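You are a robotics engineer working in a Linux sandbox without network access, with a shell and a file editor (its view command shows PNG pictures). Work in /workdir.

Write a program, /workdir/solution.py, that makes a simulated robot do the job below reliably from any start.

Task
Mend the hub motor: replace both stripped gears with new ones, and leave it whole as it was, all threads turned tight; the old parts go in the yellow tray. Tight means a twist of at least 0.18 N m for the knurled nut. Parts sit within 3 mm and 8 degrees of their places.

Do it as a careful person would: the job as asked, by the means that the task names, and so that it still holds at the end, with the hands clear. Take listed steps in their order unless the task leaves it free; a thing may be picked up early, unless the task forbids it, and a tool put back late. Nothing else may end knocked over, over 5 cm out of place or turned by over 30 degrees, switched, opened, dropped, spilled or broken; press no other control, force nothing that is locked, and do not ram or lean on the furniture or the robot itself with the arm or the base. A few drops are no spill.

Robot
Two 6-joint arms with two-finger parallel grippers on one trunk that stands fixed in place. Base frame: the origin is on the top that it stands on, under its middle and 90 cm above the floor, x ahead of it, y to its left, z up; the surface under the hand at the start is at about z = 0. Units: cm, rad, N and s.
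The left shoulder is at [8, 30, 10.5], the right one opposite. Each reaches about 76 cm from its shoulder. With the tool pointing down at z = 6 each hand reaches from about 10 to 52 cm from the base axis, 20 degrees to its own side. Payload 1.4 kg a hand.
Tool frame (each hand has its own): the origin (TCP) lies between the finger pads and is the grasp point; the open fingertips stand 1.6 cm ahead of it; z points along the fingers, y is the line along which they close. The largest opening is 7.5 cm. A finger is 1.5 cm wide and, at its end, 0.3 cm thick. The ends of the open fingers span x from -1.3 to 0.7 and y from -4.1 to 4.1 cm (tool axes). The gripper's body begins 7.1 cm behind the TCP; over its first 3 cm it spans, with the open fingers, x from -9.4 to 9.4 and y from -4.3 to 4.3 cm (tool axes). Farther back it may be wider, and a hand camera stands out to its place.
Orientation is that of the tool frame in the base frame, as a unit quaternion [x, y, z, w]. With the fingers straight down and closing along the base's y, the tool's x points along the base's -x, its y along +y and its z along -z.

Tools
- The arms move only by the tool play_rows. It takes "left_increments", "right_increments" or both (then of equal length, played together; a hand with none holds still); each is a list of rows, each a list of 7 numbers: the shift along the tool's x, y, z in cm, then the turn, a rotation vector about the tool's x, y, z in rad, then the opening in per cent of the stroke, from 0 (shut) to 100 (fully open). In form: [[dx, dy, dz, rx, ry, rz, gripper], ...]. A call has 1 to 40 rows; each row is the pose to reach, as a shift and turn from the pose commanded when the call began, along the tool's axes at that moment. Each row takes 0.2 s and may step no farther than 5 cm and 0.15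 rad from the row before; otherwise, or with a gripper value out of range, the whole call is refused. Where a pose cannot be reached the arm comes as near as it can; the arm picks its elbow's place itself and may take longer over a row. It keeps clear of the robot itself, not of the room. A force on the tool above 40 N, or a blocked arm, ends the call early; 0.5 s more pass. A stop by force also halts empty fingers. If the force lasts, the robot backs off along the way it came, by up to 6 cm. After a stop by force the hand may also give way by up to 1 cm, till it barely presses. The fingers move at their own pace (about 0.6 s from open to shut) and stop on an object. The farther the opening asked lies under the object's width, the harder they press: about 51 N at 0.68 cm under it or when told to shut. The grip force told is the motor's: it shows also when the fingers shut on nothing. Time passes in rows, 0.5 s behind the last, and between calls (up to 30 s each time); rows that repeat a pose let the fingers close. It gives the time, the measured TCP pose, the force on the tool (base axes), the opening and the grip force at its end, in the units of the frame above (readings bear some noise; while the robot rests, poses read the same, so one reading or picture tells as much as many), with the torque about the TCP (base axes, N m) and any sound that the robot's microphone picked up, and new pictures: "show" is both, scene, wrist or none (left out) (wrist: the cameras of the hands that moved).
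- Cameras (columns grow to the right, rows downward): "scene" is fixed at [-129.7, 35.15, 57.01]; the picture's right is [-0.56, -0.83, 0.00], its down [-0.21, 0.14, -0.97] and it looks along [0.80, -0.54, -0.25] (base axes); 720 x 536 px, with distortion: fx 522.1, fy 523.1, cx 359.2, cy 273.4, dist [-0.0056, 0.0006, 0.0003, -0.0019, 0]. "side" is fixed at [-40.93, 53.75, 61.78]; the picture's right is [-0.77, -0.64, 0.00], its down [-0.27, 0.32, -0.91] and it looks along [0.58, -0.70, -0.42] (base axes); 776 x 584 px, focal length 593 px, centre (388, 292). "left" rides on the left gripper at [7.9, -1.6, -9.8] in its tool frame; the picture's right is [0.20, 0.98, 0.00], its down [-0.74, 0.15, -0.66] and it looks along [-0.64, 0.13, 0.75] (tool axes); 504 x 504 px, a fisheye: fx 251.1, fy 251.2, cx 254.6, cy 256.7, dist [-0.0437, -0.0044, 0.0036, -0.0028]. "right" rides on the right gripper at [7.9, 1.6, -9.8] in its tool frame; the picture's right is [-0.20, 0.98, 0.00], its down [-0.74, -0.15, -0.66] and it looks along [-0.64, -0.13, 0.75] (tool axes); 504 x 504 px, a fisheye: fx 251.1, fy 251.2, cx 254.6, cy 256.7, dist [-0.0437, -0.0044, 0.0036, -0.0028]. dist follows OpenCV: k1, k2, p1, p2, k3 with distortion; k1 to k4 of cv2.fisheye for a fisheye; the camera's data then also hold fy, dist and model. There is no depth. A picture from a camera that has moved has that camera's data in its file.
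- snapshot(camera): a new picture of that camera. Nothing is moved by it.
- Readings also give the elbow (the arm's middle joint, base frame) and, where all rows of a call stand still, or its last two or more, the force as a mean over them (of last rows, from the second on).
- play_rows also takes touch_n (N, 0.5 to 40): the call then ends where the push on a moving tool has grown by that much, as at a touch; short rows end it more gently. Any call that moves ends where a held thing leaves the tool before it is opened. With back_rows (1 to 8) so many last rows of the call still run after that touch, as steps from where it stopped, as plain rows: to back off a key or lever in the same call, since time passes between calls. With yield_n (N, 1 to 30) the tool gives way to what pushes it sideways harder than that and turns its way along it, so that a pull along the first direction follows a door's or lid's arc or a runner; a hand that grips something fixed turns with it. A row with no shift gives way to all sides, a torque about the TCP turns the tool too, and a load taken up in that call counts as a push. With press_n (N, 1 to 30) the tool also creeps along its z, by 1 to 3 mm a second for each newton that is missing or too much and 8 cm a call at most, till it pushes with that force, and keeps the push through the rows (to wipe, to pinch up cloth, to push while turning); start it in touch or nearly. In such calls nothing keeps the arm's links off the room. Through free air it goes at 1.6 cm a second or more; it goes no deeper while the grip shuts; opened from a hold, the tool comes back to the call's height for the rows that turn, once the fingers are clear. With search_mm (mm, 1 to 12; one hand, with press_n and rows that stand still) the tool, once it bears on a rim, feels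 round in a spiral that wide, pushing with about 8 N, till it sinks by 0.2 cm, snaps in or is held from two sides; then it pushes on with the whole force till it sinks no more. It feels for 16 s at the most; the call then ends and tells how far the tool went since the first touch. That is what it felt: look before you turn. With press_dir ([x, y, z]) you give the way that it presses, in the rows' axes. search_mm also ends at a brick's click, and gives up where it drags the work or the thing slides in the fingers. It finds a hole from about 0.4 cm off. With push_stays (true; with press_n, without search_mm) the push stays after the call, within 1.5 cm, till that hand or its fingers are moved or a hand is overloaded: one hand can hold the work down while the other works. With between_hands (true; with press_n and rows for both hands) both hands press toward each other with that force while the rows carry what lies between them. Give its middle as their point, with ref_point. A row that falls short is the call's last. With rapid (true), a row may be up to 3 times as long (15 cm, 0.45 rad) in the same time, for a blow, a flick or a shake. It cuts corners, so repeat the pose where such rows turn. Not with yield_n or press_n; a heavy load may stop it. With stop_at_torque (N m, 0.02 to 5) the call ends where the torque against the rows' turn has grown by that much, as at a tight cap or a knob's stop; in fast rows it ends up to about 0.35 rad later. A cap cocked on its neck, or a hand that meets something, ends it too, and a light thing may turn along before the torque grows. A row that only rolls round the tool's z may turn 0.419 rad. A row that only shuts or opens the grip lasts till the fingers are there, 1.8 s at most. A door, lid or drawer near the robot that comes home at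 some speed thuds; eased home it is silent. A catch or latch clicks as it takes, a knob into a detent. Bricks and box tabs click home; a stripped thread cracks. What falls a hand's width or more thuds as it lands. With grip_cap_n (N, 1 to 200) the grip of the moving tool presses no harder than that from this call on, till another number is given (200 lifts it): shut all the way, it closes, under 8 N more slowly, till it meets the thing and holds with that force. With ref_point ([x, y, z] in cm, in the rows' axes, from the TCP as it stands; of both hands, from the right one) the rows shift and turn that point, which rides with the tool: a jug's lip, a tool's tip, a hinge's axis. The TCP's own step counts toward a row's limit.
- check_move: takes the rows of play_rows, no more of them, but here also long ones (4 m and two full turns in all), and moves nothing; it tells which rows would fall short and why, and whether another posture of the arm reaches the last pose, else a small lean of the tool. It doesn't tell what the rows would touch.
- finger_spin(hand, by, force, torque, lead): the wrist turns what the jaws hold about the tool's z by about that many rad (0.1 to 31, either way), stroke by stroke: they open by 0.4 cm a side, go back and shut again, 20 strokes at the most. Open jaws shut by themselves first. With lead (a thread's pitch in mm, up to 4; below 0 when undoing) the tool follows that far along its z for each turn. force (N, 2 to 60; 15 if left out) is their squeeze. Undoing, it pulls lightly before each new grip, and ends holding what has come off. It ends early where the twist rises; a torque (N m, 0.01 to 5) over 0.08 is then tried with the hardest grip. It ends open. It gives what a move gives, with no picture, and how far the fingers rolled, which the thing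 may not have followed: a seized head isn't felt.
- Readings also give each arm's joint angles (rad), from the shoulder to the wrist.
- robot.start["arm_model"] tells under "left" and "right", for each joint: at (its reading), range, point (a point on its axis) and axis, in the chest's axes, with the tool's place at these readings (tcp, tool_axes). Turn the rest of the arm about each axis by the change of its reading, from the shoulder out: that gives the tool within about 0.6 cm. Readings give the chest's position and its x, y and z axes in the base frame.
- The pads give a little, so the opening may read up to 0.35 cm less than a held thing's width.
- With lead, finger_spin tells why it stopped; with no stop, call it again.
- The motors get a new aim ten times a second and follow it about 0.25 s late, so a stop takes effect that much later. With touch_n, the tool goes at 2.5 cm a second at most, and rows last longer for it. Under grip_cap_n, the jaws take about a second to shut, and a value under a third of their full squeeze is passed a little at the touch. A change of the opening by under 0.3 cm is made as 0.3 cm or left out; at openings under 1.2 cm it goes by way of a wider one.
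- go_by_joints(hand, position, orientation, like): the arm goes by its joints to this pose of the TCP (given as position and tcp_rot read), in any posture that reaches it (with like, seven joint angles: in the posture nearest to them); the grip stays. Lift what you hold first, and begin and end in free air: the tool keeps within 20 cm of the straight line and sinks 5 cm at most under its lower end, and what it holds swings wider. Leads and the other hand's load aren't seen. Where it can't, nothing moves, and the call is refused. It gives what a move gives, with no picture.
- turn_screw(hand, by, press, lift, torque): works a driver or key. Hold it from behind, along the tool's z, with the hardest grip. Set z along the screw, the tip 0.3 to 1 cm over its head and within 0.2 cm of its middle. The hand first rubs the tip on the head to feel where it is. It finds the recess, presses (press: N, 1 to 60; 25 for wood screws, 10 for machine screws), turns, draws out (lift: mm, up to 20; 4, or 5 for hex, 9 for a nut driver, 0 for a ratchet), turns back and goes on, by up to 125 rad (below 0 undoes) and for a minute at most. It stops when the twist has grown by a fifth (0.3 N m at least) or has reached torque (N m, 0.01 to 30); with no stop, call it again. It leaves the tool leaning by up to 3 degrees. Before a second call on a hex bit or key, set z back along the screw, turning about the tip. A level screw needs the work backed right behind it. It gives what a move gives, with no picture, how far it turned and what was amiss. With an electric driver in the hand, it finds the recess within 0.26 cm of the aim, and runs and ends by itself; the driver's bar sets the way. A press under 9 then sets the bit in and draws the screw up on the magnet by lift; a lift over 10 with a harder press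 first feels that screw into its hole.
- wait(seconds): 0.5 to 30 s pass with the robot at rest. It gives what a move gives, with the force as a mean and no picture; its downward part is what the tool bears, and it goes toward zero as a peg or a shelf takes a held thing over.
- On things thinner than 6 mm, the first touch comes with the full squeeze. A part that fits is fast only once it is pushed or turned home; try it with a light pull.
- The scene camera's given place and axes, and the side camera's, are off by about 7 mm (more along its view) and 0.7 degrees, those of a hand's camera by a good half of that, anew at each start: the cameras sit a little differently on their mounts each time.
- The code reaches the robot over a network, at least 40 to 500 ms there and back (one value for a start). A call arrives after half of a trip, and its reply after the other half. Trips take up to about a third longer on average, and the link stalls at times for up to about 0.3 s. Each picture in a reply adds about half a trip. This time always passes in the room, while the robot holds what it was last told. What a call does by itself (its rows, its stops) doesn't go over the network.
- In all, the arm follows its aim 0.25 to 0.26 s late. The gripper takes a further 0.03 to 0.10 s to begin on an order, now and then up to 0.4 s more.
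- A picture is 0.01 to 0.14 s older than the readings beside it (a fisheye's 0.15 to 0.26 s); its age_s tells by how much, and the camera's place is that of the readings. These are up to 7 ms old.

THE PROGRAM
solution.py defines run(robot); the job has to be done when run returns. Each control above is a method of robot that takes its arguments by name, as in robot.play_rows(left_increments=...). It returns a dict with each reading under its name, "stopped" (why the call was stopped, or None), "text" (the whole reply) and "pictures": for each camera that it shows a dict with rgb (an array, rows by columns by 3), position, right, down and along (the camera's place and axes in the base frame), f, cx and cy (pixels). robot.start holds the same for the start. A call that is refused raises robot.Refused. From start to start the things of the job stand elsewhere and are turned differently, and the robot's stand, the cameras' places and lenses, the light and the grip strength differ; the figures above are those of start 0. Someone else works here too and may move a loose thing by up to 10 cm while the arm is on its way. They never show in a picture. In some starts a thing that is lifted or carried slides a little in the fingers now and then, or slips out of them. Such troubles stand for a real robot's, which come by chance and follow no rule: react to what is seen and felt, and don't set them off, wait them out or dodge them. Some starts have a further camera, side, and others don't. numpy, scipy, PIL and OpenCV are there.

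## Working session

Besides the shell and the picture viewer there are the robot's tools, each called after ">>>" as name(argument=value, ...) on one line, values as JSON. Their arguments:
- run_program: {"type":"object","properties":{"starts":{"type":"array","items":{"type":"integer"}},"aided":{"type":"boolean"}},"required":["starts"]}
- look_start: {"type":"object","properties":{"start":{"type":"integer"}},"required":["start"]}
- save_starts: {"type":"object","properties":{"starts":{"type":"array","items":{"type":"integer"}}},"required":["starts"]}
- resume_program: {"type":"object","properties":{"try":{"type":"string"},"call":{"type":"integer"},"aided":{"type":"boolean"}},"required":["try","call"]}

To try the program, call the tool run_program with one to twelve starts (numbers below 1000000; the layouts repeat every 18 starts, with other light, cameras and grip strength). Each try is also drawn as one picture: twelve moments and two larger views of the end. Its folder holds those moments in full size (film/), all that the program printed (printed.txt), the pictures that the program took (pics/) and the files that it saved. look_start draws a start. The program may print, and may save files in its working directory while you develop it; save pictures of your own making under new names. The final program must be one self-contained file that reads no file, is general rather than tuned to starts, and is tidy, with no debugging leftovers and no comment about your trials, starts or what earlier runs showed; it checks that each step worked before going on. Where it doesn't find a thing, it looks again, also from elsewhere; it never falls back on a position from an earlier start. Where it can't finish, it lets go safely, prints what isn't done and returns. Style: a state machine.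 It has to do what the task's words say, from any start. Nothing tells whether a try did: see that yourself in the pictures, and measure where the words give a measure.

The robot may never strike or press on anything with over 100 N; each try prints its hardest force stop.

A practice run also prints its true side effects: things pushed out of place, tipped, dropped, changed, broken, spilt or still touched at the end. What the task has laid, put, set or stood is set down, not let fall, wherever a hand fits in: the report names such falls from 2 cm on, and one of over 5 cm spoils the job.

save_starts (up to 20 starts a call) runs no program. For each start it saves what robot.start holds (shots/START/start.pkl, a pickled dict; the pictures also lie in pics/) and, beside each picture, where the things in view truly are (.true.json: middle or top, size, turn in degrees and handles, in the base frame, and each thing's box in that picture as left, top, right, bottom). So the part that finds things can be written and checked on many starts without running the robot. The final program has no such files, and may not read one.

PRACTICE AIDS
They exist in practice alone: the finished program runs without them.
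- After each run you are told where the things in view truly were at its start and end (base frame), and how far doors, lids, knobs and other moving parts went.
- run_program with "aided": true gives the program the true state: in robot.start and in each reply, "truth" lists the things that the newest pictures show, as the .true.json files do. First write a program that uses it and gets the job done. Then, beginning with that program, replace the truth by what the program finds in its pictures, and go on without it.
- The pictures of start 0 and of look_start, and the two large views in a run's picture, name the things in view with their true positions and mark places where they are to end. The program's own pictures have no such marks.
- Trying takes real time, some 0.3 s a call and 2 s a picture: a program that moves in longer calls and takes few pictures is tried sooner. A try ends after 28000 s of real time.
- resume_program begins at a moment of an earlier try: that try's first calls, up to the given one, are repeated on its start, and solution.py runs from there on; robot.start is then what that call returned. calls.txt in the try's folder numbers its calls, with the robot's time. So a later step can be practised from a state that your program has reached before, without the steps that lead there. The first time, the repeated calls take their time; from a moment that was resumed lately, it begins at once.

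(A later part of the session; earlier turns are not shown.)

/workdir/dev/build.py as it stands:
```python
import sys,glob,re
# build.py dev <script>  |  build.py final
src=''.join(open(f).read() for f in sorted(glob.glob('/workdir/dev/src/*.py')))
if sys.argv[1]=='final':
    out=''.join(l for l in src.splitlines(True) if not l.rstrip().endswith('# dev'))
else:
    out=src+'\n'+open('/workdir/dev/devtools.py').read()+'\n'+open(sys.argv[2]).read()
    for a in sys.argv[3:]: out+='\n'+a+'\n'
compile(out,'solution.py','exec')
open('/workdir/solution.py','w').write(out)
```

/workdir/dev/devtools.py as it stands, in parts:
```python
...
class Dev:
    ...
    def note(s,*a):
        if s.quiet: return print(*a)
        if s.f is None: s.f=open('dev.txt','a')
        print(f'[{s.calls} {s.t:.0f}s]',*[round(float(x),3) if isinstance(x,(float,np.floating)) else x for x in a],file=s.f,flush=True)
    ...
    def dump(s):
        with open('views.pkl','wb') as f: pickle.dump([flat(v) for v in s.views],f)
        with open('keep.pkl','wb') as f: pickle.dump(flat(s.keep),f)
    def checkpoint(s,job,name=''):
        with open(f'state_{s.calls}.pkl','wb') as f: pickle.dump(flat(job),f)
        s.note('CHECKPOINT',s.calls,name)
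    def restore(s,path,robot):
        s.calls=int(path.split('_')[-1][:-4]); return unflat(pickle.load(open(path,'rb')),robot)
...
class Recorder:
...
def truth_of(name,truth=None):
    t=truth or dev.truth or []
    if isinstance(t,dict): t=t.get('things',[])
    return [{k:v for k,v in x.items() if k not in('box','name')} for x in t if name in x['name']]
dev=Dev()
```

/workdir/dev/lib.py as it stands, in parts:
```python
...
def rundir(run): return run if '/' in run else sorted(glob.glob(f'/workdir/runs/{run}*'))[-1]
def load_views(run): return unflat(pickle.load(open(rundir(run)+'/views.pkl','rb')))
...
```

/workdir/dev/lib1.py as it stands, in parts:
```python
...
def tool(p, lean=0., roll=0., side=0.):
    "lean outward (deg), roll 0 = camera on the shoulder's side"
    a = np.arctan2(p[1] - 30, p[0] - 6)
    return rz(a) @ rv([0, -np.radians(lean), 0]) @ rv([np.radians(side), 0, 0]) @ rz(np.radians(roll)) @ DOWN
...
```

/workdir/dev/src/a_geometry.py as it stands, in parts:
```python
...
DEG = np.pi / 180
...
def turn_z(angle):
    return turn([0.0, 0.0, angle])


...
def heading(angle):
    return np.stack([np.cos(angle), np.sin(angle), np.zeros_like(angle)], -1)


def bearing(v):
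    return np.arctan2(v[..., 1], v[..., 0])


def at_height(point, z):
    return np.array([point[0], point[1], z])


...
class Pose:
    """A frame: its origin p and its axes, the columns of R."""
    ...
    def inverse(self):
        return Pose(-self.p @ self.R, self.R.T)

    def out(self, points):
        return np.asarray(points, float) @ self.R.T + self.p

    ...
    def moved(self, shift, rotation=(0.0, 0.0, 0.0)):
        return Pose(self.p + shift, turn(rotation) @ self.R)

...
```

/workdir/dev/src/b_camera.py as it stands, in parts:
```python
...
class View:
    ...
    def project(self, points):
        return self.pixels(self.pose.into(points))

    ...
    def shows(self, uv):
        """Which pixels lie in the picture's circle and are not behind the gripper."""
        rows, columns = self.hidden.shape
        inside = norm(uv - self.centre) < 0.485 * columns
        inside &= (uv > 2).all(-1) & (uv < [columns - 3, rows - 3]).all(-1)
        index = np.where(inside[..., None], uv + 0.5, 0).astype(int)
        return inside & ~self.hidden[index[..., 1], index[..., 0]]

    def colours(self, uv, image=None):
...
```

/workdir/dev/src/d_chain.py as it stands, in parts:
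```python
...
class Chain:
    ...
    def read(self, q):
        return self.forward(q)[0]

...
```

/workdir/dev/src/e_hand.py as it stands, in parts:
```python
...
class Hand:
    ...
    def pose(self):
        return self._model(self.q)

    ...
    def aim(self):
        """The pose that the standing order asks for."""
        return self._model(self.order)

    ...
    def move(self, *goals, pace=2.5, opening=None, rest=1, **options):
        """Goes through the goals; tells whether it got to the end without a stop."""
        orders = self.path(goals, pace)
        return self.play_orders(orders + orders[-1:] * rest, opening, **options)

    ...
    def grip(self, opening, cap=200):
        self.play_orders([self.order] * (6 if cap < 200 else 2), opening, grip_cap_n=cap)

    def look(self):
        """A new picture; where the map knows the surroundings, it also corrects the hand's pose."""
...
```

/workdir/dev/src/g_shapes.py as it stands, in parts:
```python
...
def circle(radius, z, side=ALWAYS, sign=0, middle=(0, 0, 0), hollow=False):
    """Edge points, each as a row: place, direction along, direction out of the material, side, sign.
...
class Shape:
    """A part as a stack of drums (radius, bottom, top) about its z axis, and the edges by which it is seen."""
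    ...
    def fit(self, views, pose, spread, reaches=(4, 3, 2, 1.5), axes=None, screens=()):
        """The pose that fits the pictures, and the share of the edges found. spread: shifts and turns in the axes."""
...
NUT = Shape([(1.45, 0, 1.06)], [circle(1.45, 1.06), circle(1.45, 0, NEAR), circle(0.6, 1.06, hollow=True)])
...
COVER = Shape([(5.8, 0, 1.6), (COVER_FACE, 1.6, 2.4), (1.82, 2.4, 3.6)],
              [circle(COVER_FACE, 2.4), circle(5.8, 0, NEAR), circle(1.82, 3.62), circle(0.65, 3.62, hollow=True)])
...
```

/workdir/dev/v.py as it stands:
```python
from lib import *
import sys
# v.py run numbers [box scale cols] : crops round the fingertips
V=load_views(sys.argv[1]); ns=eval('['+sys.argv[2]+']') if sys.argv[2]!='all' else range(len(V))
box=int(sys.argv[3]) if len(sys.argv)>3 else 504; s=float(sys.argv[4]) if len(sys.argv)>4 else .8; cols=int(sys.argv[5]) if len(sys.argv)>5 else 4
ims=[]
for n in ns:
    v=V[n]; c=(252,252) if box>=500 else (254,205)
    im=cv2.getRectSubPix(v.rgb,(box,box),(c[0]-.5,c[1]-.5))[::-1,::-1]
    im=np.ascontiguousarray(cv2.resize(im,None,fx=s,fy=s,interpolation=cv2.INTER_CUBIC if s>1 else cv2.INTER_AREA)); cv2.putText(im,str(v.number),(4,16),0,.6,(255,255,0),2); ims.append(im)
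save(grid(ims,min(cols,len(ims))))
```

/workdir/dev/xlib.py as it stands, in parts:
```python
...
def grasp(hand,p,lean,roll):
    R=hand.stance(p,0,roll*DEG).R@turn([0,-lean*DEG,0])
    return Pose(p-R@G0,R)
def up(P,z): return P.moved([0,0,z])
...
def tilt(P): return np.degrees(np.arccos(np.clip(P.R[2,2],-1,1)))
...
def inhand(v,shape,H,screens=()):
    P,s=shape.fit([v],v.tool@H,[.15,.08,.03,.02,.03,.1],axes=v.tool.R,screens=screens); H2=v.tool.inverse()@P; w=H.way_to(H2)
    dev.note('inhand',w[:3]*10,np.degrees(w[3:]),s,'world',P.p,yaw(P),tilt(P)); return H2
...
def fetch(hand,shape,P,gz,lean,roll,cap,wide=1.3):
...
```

```bash
cd /workdir/dev; cat ../runs/019_start0/dev.txt
```

```text
[606 1040s] B mean [-0.23 -1.84 -0.99  0.06 -0.87 -0.71  0.17  0.22 -1.4  -0.13  0.25 -1.55] 
   sd [0.29 0.74 1.28 0.27 0.69 0.82 0.2  0.45 0.42 0.48 0.31 0.6 ] max [2.87 1.65 1.06 1.21]
[606 1040s] C mean [-0.01 -1.58 -0.63 -0.34 -1.99 -1.56  0.27 -0.23  0.48 -0.31  0.06 -0.38] 
   sd [0.32 0.66 1.27 0.33 0.3  0.28 0.42 0.71 0.63 0.41 0.5  0.58] max [2.99 2.67 1.49 1.1 ]
[606 1040s] D mean [-0.05 -1.72 -0.45 -0.5  -1.78 -1.28 -0.05 -0.18 -0.23 -0.1  -0.14  0.03] 
   sd [0.35 0.68 1.16 0.22 0.31 0.43 0.22 0.4  0.88 0.29 0.36 0.79] max [3.1  2.39 0.94 0.81]
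[606 1040s] E mean [-0.22 -1.84 -0.87 -0.17 -1.9  -0.88  0.21 -0.06  0.27 -0.25  0.2  -0.53] 
   sd [0.33 0.79 1.4  0.42 0.31 0.42 0.46 0.35 0.49 0.31 0.25 0.49] max [3.49 2.51 1.38 0.89]
```

```bash
cd /workdir/dev; cat >> xlib.py <<'E'
def ease(hand,goals):
    off=np.zeros(3)
    for k,g in enumerate(goals):
        hand.move(g.moved(off),pace=.15 if k else .5); e=hand.pose.p-g.p; dev.note('    ease',e*10); off-=e*[1,1,0]
    return off
E
cat > x13.py <<'E'
exec(open('/workdir/dev/xlib.py').read())
def run(robot):
    robot=Recorder(robot)
    try:
        S=dev.restore('/workdir/runs/016_start0/state_446.pkl',robot); hand,face,M=[S[k] for k in 'hand face M'.split()]
        b=face[2]-9.2
        shape,P,gz,lean,cap=NUT,Pose([22.2,36,b]),.8,6,25
        hand.move(grasp(hand,at_height(P.p,13),lean,70))
        H=fetch(hand,shape,P,gz,lean,70,cap)
        hand.move(up(hand.aim,8),grasp(hand,np.array([29,20,14.5+gz]),lean,60),grasp(hand,at_height(M.p,14.0+gz),lean,90))
        v=hand.look(); H=inhand(v,NUT,H)
        C,s=COVER.fit([v],Pose(M.out([0,0,6.8])),[.1,.1,.01,1e-4,1e-4,1e-4],screens=[(NUT,v.tool@H),(Shape([(1.17,0,1),(.6,1,2.5)],[circle(1,1)]),Pose(M.out([0,0,10.4])))]); dev.note('cover',C.p,s,M.p)
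        T=Pose(at_height(C.p,b+12.45),(hand.aim@H).R); a0=bearing(T.R[:,0])
        def g(z,a=0): return Pose(T.p+[0,0,z],turn_z(a0+a*DEG))@H.inverse()
        off=ease(hand,[g(1.5),g(1.2),g(.9),g(.6)])
        S.update(H=H,T=T,off=off); dev.checkpoint(S)
        def say(*a): F=hand.pose@H; dev.note(*a,(F.p-T.p)*10,tilt(F),hand.force,hand.torque[2],hand.stopped,truth_of('nut'))
        hand.move(g(-.35).moved(off),pace=.15); v=hand.look(); say('down')
        hand.move(*[g(-.35).moved(off+.2*heading(np.float64(a))) for a in np.arange(0,13,1.)],g(-.35).moved(off)); say('wiggled')
        for a in (-45,-90,-135,-180):
            hand.move(g(-.4,a).moved(off),pace=1); say('turn',a)
        hand.move(g(.4,-180).moved(off)); hand.look(); say('pull')
        hand.move(g(-.1,-180).moved(off)); hand.grip(4.2); hand.look(); say('open')
        dev.checkpoint(S)
    finally:
        dev.dump()
E
python build.py dev x13.py
```

```text
(no output)
```

>>> resume_program(try="016_start0", call=446, aided=true)

```text
start 0: the program ran to its end; ended at 777 s after 28 calls; force stops 0; side effects: none; picture: runs/020_start0/film.png
truly, at the start (base frame, cm): planet gear middle [23.5, 15.0, 2.2], turned -175.0 degrees; planet gear middle [38.1, 15.9, 2.2], turned 86.0 degrees; motor cover middle [31.8, 6.3, 8.6], turned -90.0 degrees; seal spacer middle [31.8, 6.3, 10.9], turned -90.0 degrees; knurled nut middle [31.8, 6.3, 11.9], turned -90.0 degrees; yellow tray top [36.2, -21.1, 1.6], turned -90.0 degrees; scrap tray middle [36.2, -21.1, 2.7], turned -90.0 degrees; crimp press sliding table middle [54.0, -36.0, 3.8], slid to 12.0 (shut 0.0, open 12.0); wheel hub bearing middle [32.0, -47.0, 4.1], slid to 0.0 (shut 0.0, open 0.7); wheel hub middle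 [32.0, -47.0, 1.9], turned 0.0 degrees; motor shell middle [31.8, 6.3, 7.3], turned -90.0 degrees; programmer speed limit dial middle [59.5, -12.2, 6.6], turned to 0.0 degrees (shut 0.0, open 120.0); crimp press ram middle [66.5, -36.0, 16.7], slid to -0.0 (shut 0.0, open 3.6); pack charger mode dial middle [58.8, 25.3, 7.4], turned to 0.0 degrees (shut 0.0, open 120.0); wheel hub bearing middle [26.0, -56.0, 4.1], slid to 0.0 (shut 0.0, open 0.7); wheel hub middle [26.0, -56.0, 1.9], turned 0.0 degrees
truly, at the end (base frame, cm): motor cover middle [31.8, 6.3, 8.6], turned -93.0 degrees; seal spacer middle [31.7, 6.3, 10.9], turned -94.0 degrees; knurled nut middle [31.7, 6.3, 12.9], turned 40.0 degrees; stripped gear middle [38.3, -20.0, 2.6], turned 86.0 degrees; stripped gear middle [34.4, -19.9, 2.6], turned -72.0 degrees; yellow tray top [36.2, -21.1, 1.6], turned -90.0 degrees; motor shell middle [31.7, 6.3, 7.3], turned -90.0 degrees; scrap tray middle [36.2, -21.1, 2.7], turned -90.0 degrees; motor repair board middle [31.4, -1.9, 1.4], turned -90.0 degrees; motor leaflet middle [48.2, 3.0, 14.9], turned -90.0 degrees; crimp press sliding table middle [54.0, -36.0, 3.8], slid to 12.0 (shut 0.0, open 12.0); wheel hub bearing middle [32.0, -47.0, 4.1], slid to 0.0 (shut 0.0, open 0.7); wheel hub middle [32.0, -47.0, 1.9], turned 0.0 degrees; programmer speed limit dial middle [59.5, -12.2, 6.6], turned to 0.0 degrees (shut 0.0, open 120.0); crimp press ram middle [66.5, -36.0, 16.7], slid to -0.0 (shut 0.0, open 3.6); wheel hub bearing middle [26.0, -56.0, 4.1], slid to 0.0 (shut 0.0, open 0.7)
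truly, parts that move: crimp press sliding table slides from 0 (shut) to 120 (open) mm: 120 at the start, 120 to 120 on the way, 120 at the end; wheel hub bearing slides from 0 (shut) to 7 (open) mm: 0 at the start, 0 to 0 on the way, 0 at the end; programmer speed limit dial turns from 0 (shut) to 120 (open) degrees: 0 at the start, 0 to 0 on the way, 0 at the end; crimp press ram slides from 0 (shut) to 36 (open) mm: -0 at the start, -0 to -0 on the way, -0 at the end; pack charger mode dial turns from 0 (shut) to 120 (open) degrees: 0 at the start, 0 to 0 on the way, 0 at the end; service bench left top drawer slides from 0 (shut) to 368 (open) mm: 0 at the start, 0 to 0 on the way, 0 at the end
```

```bash
cd /workdir/dev; grep -v "view\|look\|  at " ../runs/020_start0/dev.txt | cut -c1-400 | sed "s/ \+/ /g; s/'size': [^]]*]//"; grep "{'the" ../runs/020_start0/dev.txt; python v.py 020 "*range(4,8)" 150 2 7
```

```text
[449 736s] found [22.13 36.02 -0.41] 0.038 0.736
[451 738s] found [22.14 36.1 -0.41] 0.038 0.722
[454 742s] inhand [-0.24 0.99 -0.23] [ 0.18 -1.72 -0.17] 0.756 world [22.04 36.12 -0.38] 0.184 1.733
[456 745s] inhand [ 0.17 -0.16 -0.02] [-1.17 0.26 2.29] 0.581 world [21.98 36.04 1.92] -1.932 2.065
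[458 750s] inhand [-0.03 -0.03 -0.09] [ 0.19 -0.79 -0.15] 0.535 world [31.73 6.33 14.07] -45.077 1.905
[458 750s] cover [32.01 6.4 6.37] 0.744 [31.98 6.39 -0.43]
[459 752s] ease [-1.36 -1.43 -1.18]
[460 754s] ease [-0.53 0.37 -1.62]
[461 755s] ease [ 0.31 -0.01 -0.62]
[462 757s] ease [ 0.11 0.17 -1.34]
[462 757s] CHECKPOINT 462 
[464 759s] down [ 0.2 0.26 -1.31] 0.342 [ 3.3 -2.4 4.5] -0.01 None [{'centre': [31.7, 6.3, 13.0], , 'yaw': -140.0, 'tilt': 0, 'foot_top_z': [12.4, 13.5]}]
[465 763s] wiggled [ 0.18 0.79 -1.53] 0.251 [ 2. -1.2 2.7] 0.02 None [{'centre': [31.7, 6.3, 13.0], , 'yaw': -140.0, 'tilt': 0, 'foot_top_z': [12.4, 13.5]}]
[466 766s] turn -45 [ 0.83 -0.3 -1.76] 0.536 [-1.9 0.4 0. ] 0.04 None [{'centre': [31.7, 6.3, 13.0], , 'yaw': 176.0, 'tilt': 0, 'foot_top_z': [12.4, 13.5]}]
[467 768s] turn -90 [ 1.22 -1.67 -1.92] 0.819 [-1.6 1.2 0.8] 0.08 None [{'centre': [31.7, 6.3, 13.0], , 'yaw': 130.0, 'tilt': 0, 'foot_top_z': [12.4, 13.5]}]
[468 770s] turn -135 [ 0.98 -2.77 -2.16] 0.763 [ 1.9 -2.6 4.6] 0.0 None [{'centre': [31.7, 6.3, 12.9], , 'yaw': 85.0, 'tilt': 0, 'foot_top_z': [12.4, 13.5]}]
[469 773s] turn -180 [-0.07 -3.38 -2.79] 0.716 [ 1.3 -1.8 2.6] 0.03 None [{'centre': [31.7, 6.3, 12.9], , 'yaw': 40.0, 'tilt': 0, 'foot_top_z': [12.4, 13.5]}]
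[471 774s] pull [-0.94 -1.54 -2.83] 0.73 [-2.1 2.8 -4.6] 0.06 None [{'centre': [31.7, 6.3, 12.9], , 'yaw': 40.0, 'tilt': 0, 'foot_top_z': [12.4, 13.5]}]
[474 777s] open [-0.86 -1.63 -3.13] 0.671 [ 0.1 -1.4 0.6] 0.03 None [{'centre': [31.7, 6.3, 12.9], , 'yaw': 40.0, 'tilt': 0, 'foot_top_z': [12.4, 13.5]}]
[474 777s] CHECKPOINT 474 
```

View /workdir/pics/m.png

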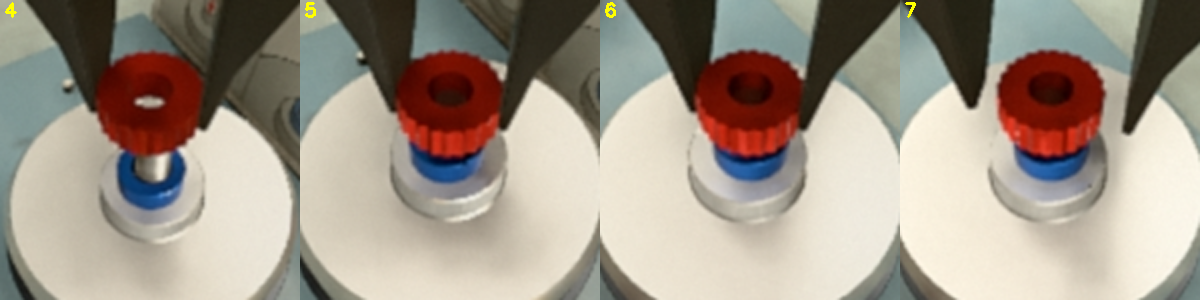

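```bash
cd /workdir/dev; cat > x14.py <<'E'
exec(open('/workdir/dev/xlib.py').read())
def run(robot):
    robot=Recorder(robot)
    try:
        S=dev.restore('/workdir/runs/020_start0/state_474.pkl',robot); hand,face,M=[S[k] for k in 'hand face M'.split()]
        def at(roll,z): return grasp(hand,M.out([0,0,z]),0,roll)
        z=12.35
        hand.move(at(-90,z+.3))
        for k in range(14):
            hand.move(at(0,z+.2),at(100,z+.2),pace=3)
            hand.grip(0,40); z0=hand.pose.p[2]; T0=hand.torque[2]
            v=hand.look(); N,s=NUT.fit([v],Pose(M.out([0,0,z])),[.03,.03,.2,1e-4,1e-4,1e-4]); z=N.p[2]-M.p[2]
            dev.note('NUT',z,s,truth_of('nut'))
            if z<11.58:
                dev.checkpoint(S)
                for roll in range(80,-101,-20):
                    hand.move(at(roll,z+.15),pace=1,rest=2); dev.note('  ROLL',roll,np.degrees(hand.q[5]),np.degrees(hand.order[5]-hand.q[5]),hand.torque[2],hand.squeeze,truth_of('nut'))
                    if abs(hand.torque[2])>.33: break
                    hand.look(); dev.note(truth_of('nut'),truth_of('shell'))
                if abs(hand.torque[2])>.33: break
            else:
                hand.move(at(0,z+.15),at(-100,z+.1),pace=2.5)
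            dev.note('STROKE',k,z0,hand.pose.p[2],hand.force,T0,hand.torque[2],hand.width,hand.stopped)
            z=max(z-.1,11.4); hand.grip(4.2)
        hand.grip(4.2); hand.look(); dev.checkpoint(S)
    finally:
        dev.dump()
E
python build.py dev x14.py
```

```text
(no output)
```

>>> resume_program(try="020_start0", call=474, aided=true)

```text
start 0: the program ran to its end; ended at 999 s after 97 calls; force stops 0; side effects: none; picture: runs/021_start0/film.png
truly, at the start (base frame, cm): planet gear middle [23.5, 15.0, 2.2], turned -175.0 degrees; planet gear middle [38.1, 15.9, 2.2], turned 86.0 degrees; motor cover middle [31.8, 6.3, 8.6], turned -90.0 degrees; seal spacer middle [31.8, 6.3, 10.9], turned -90.0 degrees; knurled nut middle [31.8, 6.3, 11.9], turned -90.0 degrees; yellow tray top [36.2, -21.1, 1.6], turned -90.0 degrees; scrap tray middle [36.2, -21.1, 2.7], turned -90.0 degrees; crimp press sliding table middle [54.0, -36.0, 3.8], slid to 12.0 (shut 0.0, open 12.0); wheel hub bearing middle [32.0, -47.0, 4.1], slid to 0.0 (shut 0.0, open 0.7); wheel hub middle [32.0, -47.0, 1.9], turned 0.0 degrees; motor shell middle [31.8, 6.3, 7.3], turned -90.0 degrees; programmer speed limit dial middle [59.5, -12.2, 6.6], turned to 0.0 degrees (shut 0.0, open 120.0); crimp press ram middle [66.5, -36.0, 16.7], slid to -0.0 (shut 0.0, open 3.6); pack charger mode dial middle [58.8, 25.3, 7.4], turned to 0.0 degrees (shut 0.0, open 120.0); wheel hub bearing middle [26.0, -56.0, 4.1], slid to 0.0 (shut 0.0, open 0.7); wheel hub middle [26.0, -56.0, 1.9], turned 0.0 degrees
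truly, at the end (base frame, cm): motor cover middle [31.8, 6.3, 8.6], turned -93.0 degrees; seal spacer middle [31.7, 6.3, 10.9], turned -95.0 degrees; knurled nut middle [31.8, 6.3, 11.9], turned -150.0 degrees; stripped gear middle [38.3, -20.0, 2.6], turned 86.0 degrees; stripped gear middle [34.3, -19.9, 2.6], turned -72.0 degrees; yellow tray top [36.2, -21.1, 1.6], turned -90.0 degrees; motor shell middle [31.8, 6.3, 7.3], turned -91.0 degrees; scrap tray middle [36.2, -21.1, 2.7], turned -90.0 degrees; motor repair board middle [31.4, -1.9, 1.4], turned -90.0 degrees; motor leaflet middle [48.2, 3.0, 14.9], turned -90.0 degrees; crimp press sliding table middle [54.0, -36.0, 3.8], slid to 12.0 (shut 0.0, open 12.0); wheel hub bearing middle [32.0, -47.0, 4.1], slid to 0.0 (shut 0.0, open 0.7); wheel hub middle [32.0, -47.0, 1.9], turned 0.0 degrees; programmer speed limit dial middle [59.5, -12.2, 6.6], turned to 0.0 degrees (shut 0.0, open 120.0); crimp press ram middle [66.5, -36.0, 16.7], slid to -0.0 (shut 0.0, open 3.6); wheel hub bearing middle [26.0, -56.0, 4.1], slid to 0.0 (shut 0.0, open 0.7)
truly, parts that move: crimp press sliding table slides from 0 (shut) to 120 (open) mm: 120 at the start, 120 to 120 on the way, 120 at the end; wheel hub bearing slides from 0 (shut) to 7 (open) mm: 0 at the start, 0 to 0 on the way, 0 at the end; programmer speed limit dial turns from 0 (shut) to 120 (open) degrees: 0 at the start, 0 to 0 on the way, 0 at the end; crimp press ram slides from 0 (shut) to 36 (open) mm: -0 at the start, -0 to -0 on the way, -0 at the end; pack charger mode dial turns from 0 (shut) to 120 (open) degrees: 0 at the start, 0 to 0 on the way, 0 at the end; service bench left top drawer slides from 0 (shut) to 368 (open) mm: 0 at the start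, 0 to 0 on the way, 0 at the end
```

```bash
cd /workdir/dev; grep -v "view\|look\|  at " ../runs/021_start0/dev.txt | cut -c1-400 | sed "s/ \+/ /g; s/'size': [^]]*]//g; s/'tilt[^}]*}//g; s/'centre': //g"; grep "{'the" ../runs/021_start0/dev.txt; tail -5 ../runs/021_start0/dev.txt
```

```text
[478 787s] NUT 12.302 0.714 [{[31.7, 6.3, 12.9], , 'yaw': 39.0, ]
[479 794s] STROKE 0 12.78 12.736 [2.8 1. 0.2] -0.01 0.04 2.85 None
[483 805s] NUT 12.2 0.7 [{[31.7, 6.3, 12.8], , 'yaw': -158.0, ]
[484 812s] STROKE 1 12.651 12.608 [ 2.9 -1.4 1.7] 0.0 0.08 2.83 None
[488 822s] NUT 12.118 0.659 [{[31.7, 6.3, 12.7], , 'yaw': 3.0, ]
[489 829s] STROKE 2 12.544 12.428 [ 2.4 -1.7 1.9] -0.04 0.09 2.83 None
[493 839s] NUT 12.049 0.634 [{[31.7, 6.3, 12.6], , 'yaw': 164.0, ]
[494 847s] STROKE 3 12.469 12.404 [ 6.6 -6.5 4. ] -0.04 0.09 2.84 None
[498 857s] NUT 11.943 0.707 [{[31.7, 6.3, 12.5], , 'yaw': -36.0, ]
[499 864s] STROKE 4 12.442 12.375 [ 2.7 -2.2 2.1] 0.02 0.03 2.83 None
[503 874s] NUT 11.856 0.615 [{[31.7, 6.3, 12.4], , 'yaw': 125.0, ]
[504 882s] STROKE 5 12.257 12.161 [ 2.9 -1.9 0.6] -0.01 0.07 2.86 None
[508 892s] NUT 11.716 0.707 [{[31.7, 6.3, 12.3], , 'yaw': -74.0, ]
[509 899s] STROKE 6 12.173 12.094 [ 3.7 -3. 2.1] -0.01 0.06 2.82 None
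[513 909s] NUT 11.635 0.732 [{[31.7, 6.3, 12.2], , 'yaw': 88.0, ]
[514 916s] STROKE 7 12.046 12.012 [ 2.5 -2.8 1. ] -0.04 0.04 2.84 None
[518 927s] NUT 11.538 0.775 [{[31.7, 6.3, 12.1], , 'yaw': -110.0, ]
[518 927s] CHECKPOINT 518 
[519 929s] ROLL 80 73.614 -0.627 0.05 39.3 [{[31.7, 6.3, 12.1], , 'yaw': -129.0, ]
[520 929s] [{[31.7, 6.3, 12.1], , 'yaw': -129.0, ] [{[31.7, 6.3, 7.3], , 'yaw': -90.0, ]
[521 931s] ROLL 60 54.447 -0.289 0.06 39.7 [{[31.7, 6.3, 12.1], , 'yaw': -150.0, ]
[522 931s] [{[31.7, 6.3, 12.1], , 'yaw': -150.0, ] [{[31.7, 6.3, 7.3], , 'yaw': -90.0, ]
[523 934s] ROLL 40 36.164 -0.336 0.04 38.6 [{[31.7, 6.3, 12.1], , 'yaw': -170.0, ]
[524 934s] [{[31.7, 6.3, 12.1], , 'yaw': -170.0, ] [{[31.7, 6.3, 7.3], , 'yaw': -90.0, ]
[525 936s] ROLL 20 18.238 -0.292 0.13 39.0 [{[31.7, 6.3, 12.1], , 'yaw': 170.0, ]
[526 936s] [{[31.7, 6.3, 12.1], , 'yaw': 170.0, ] [{[31.7, 6.3, 7.3], , 'yaw': -90.0, ]
[527 938s] ROLL 0 0.636 -0.306 0.04 39.2 [{[31.7, 6.3, 12.1], , 'yaw': 150.0, ]
[528 938s] [{[31.7, 6.3, 12.1], , 'yaw': 150.0, ] [{[31.7, 6.3, 7.3], , 'yaw': -90.0, ]
[529 940s] ROLL -20 -17.07 -0.565 0.07 39.4 [{[31.7, 6.3, 12.1], , 'yaw': 130.0, ]
[530 940s] [{[31.7, 6.3, 12.1], , 'yaw': 130.0, ] [{[31.7, 6.3, 7.3], , 'yaw': -90.0, ]
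[531 943s] ROLL -40 -34.905 -0.635 0.1 39.0 [{[31.7, 6.3, 12.1], , 'yaw': 110.0, ]
[532 943s] [{[31.7, 6.3, 12.1], , 'yaw': 110.0, ] [{[31.7, 6.3, 7.3], , 'yaw': -90.0, ]
[533 945s] ROLL -60 -53.135 -0.73 0.08 39.3 [{[31.7, 6.3, 12.1], , 'yaw': 90.0, ]
[534 945s] [{[31.7, 6.3, 12.1], , 'yaw': 90.0, ] [{[31.7, 6.3, 7.3], , 'yaw': -90.0, ]
[535 947s] ROLL -80 -71.931 -0.905 0.09 39.5 [{[31.7, 6.3, 12.0], , 'yaw': 71.0, ]
[536 947s] [{[31.7, 6.3, 12.0], , 'yaw': 71.0, ] [{[31.7, 6.3, 7.3], , 'yaw': -90.0, ]
[537 949s] ROLL -100 -91.627 -1.033 0.09 39.1 [{[31.7, 6.3, 12.0], , 'yaw': 51.0, ]
[538 949s] [{[31.7, 6.3, 12.0], , 'yaw': 51.0, ] [{[31.7, 6.3, 7.3], , 'yaw': -90.0, ]
[538 949s] STROKE 8 11.994 11.848 [ 2.1 -0.5 1.1] -0.02 0.09 2.84 None
[542 960s] NUT 11.453 0.6 [{[31.7, 6.3, 12.0], , 'yaw': 51.0, ]
[542 960s] CHECKPOINT 542 
[543 962s] ROLL 80 73.684 -0.722 0.07 39.4 [{[31.7, 6.3, 12.0], , 'yaw': 31.0, ]
[544 962s] [{[31.7, 6.3, 12.0], , 'yaw': 31.0, ] [{[31.7, 6.3, 7.3], , 'yaw': -90.0, ]
[545 964s] ROLL 60 54.967 -0.851 0.09 40.1 [{[31.7, 6.3, 12.0], , 'yaw': 12.0, ]
[546 964s] [{[31.7, 6.3, 12.0], , 'yaw': 12.0, ] [{[31.7, 6.3, 7.3], , 'yaw': -90.0, ]
[547 967s] ROLL 40 36.694 -0.841 0.02 40.4 [{[31.7, 6.3, 12.0], , 'yaw': -8.0, ]
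[548 967s] [{[31.7, 6.3, 12.0], , 'yaw': -8.0, ] [{[31.7, 6.3, 7.3], , 'yaw': -90.0, ]
[549 969s] ROLL 20 18.394 -0.375 0.1 40.2 [{[31.7, 6.3, 12.0], , 'yaw': -29.0, ]
[550 969s] [{[31.7, 6.3, 12.0], , 'yaw': -29.0, ] [{[31.7, 6.3, 7.3], , 'yaw': -90.0, ]
[551 971s] ROLL 0 0.772 -0.474 0.07 40.2 [{[31.7, 6.3, 12.0], , 'yaw': -49.0, ]
[552 971s] [{[31.7, 6.3, 12.0], , 'yaw': -49.0, ] [{[31.7, 6.3, 7.3], , 'yaw': -90.0, ]
[553 973s] ROLL -20 -16.914 -0.683 0.03 40.3 [{[31.7, 6.3, 12.0], , 'yaw': -69.0, ]
[554 973s] [{[31.7, 6.3, 12.0], , 'yaw': -69.0, ] [{[31.7, 6.3, 7.3], , 'yaw': -90.0, ]
[555 976s] ROLL -40 -35.129 -0.38 0.09 39.8 [{[31.7, 6.3, 12.0], , 'yaw': -89.0, ]
[556 976s] [{[31.7, 6.3, 12.0], , 'yaw': -89.0, ] [{[31.7, 6.3, 7.3], , 'yaw': -90.0, ]
[557 978s] ROLL -60 -53.014 -0.806 0.02 39.6 [{[31.7, 6.3, 12.0], , 'yaw': -109.0, ]
[558 978s] [{[31.7, 6.3, 12.0], , 'yaw': -109.0, ] [{[31.7, 6.3, 7.3], , 'yaw': -90.0, ]
[559 980s] ROLL -80 -72.321 -0.465 0.02 39.8 [{[31.7, 6.3, 12.0], , 'yaw': -130.0, ]
[560 980s] [{[31.7, 6.3, 12.0], , 'yaw': -130.0, ] [{[31.7, 6.3, 7.3], , 'yaw': -90.0, ]
[561 982s] ROLL -100 -90.331 -2.036 0.29 39.6 [{[31.8, 6.3, 11.9], , 'yaw': -148.0, ]
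[562 982s] [{[31.8, 6.3, 11.9], , 'yaw': -148.0, ] [{[31.8, 6.3, 7.3], , 'yaw': -91.0, ]
[562 982s] STROKE 9 11.932 11.968 [ 4. -1.1 0.9] -0.05 0.29 2.82 None
[566 993s] NUT 11.35 0.575 [{[31.8, 6.3, 11.9], , 'yaw': -148.0, ]
[566 993s] CHECKPOINT 566 
[567 995s] ROLL 80 75.474 -2.443 0.3 35.7 [{[31.8, 6.3, 11.9], , 'yaw': -148.0, ]
[568 995s] [{[31.8, 6.3, 11.9], , 'yaw': -148.0, ] [{[31.8, 6.3, 7.3], , 'yaw': -91.0, ]
[569 998s] ROLL 60 56.458 -2.427 0.34 35.1 [{[31.8, 6.3, 11.9], , 'yaw': -150.0, ]
[571 999s] CHECKPOINT 571 
[569 998s]   ROLL 60 56.458 -2.427 0.34 35.1 [{'centre': [31.8, 6.3, 11.9], 'size': [3.0, 3.0, 1.1], 'yaw': -150.0, 'tilt': 0, 'foot_top_z': [11.4, 12.5]}]
[570 999s]   at [31.91  6.28 11.99] lag [-1.57 -1.44 -0.02] [-0.1  0.3  0.4] F [-1.9  2.  -1.3] Tz 0.02 w 4.21 0.1  
[571 999s] look 39 [-0.15  0.03  0.08 -0.08 -0.02  0.01]
[571 999s]   view 32
[571 999s] CHECKPOINT 571 
```

```bash
cd /workdir/dev; cat > f18.py <<'E'
from lib import *
# colour statistics and the bench picture
def tint(rgb):
    l=np.log(np.asarray(rgb,float)+12); return np.stack([l[...,0]-l[...,1],l[...,2]-l[...,1]],-1)
def col(v,c,r,z):
    uv=v.project(np.array([c[0],c[1],z])+r*heading(np.arange(24)*np.pi/12)); ok=v.shows(uv)
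    return np.median(v.colours(uv)[ok],0) if ok.sum()>6 else np.full(3,np.nan)
ims=[]
for run in ['004_start1','004_start2','004_start4','004_start5','004_start6','004_start7','005_start0','006_start0']:
    try: V=load_views(run)
    except Exception as e: print(run,e); continue
    print(run,len(V),[f for f in os.listdir(rundir(run)) if f.endswith('pkl')])
E
python f18.py; cat x2.py
```

```text
004_start1 [Errno 2] No such file or directory: '/workdir/runs/004_start1/views.pkl'
004_start2 [Errno 2] No such file or directory: '/workdir/runs/004_start2/views.pkl'
004_start4 [Errno 2] No such file or directory: '/workdir/runs/004_start4/views.pkl'
004_start5 [Errno 2] No such file or directory: '/workdir/runs/004_start5/views.pkl'
004_start6 [Errno 2] No such file or directory: '/workdir/runs/004_start6/views.pkl'
004_start7 [Errno 2] No such file or directory: '/workdir/runs/004_start7/views.pkl'
005_start0 [Errno 2] No such file or directory: '/workdir/runs/005_start0/views.pkl'
006_start0 20 ['state_29.pkl', 'views.pkl', 'keep.pkl']
def run(robot):
    robot=Recorder(robot)
    try:
        S=dev.restore('/workdir/runs/006_start0/state_29.pkl',robot); hand,face=S['hand'],S['face']
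        top=face+[0,0,3.26]
        at=lambda roll,z=0:hand.stance(top+[0,0,z],0,roll*DEG)
        hand.move(at(-100,1),opening=4.2); hand.look()
        for k in range(4):
            hand.move(at(-100)); hand.look(); hand.settle(at(-100),.06,3)
            hand.grip(0,25); 
            if k==0: hand.look()
            for roll in ((-95,-90,-85,-80,-60,0,50,100) if k==0 else (0,100)):
                hand.move(at(roll),pace=.6)
            hand.look(); dev.note(truth_of('nut'),truth_of('shell'),truth_of('cover'))
            hand.grip(4.2); hand.move(at(0),at(-100))
        hand.look(); dev.checkpoint(S)
    finally:
        dev.dump()
```

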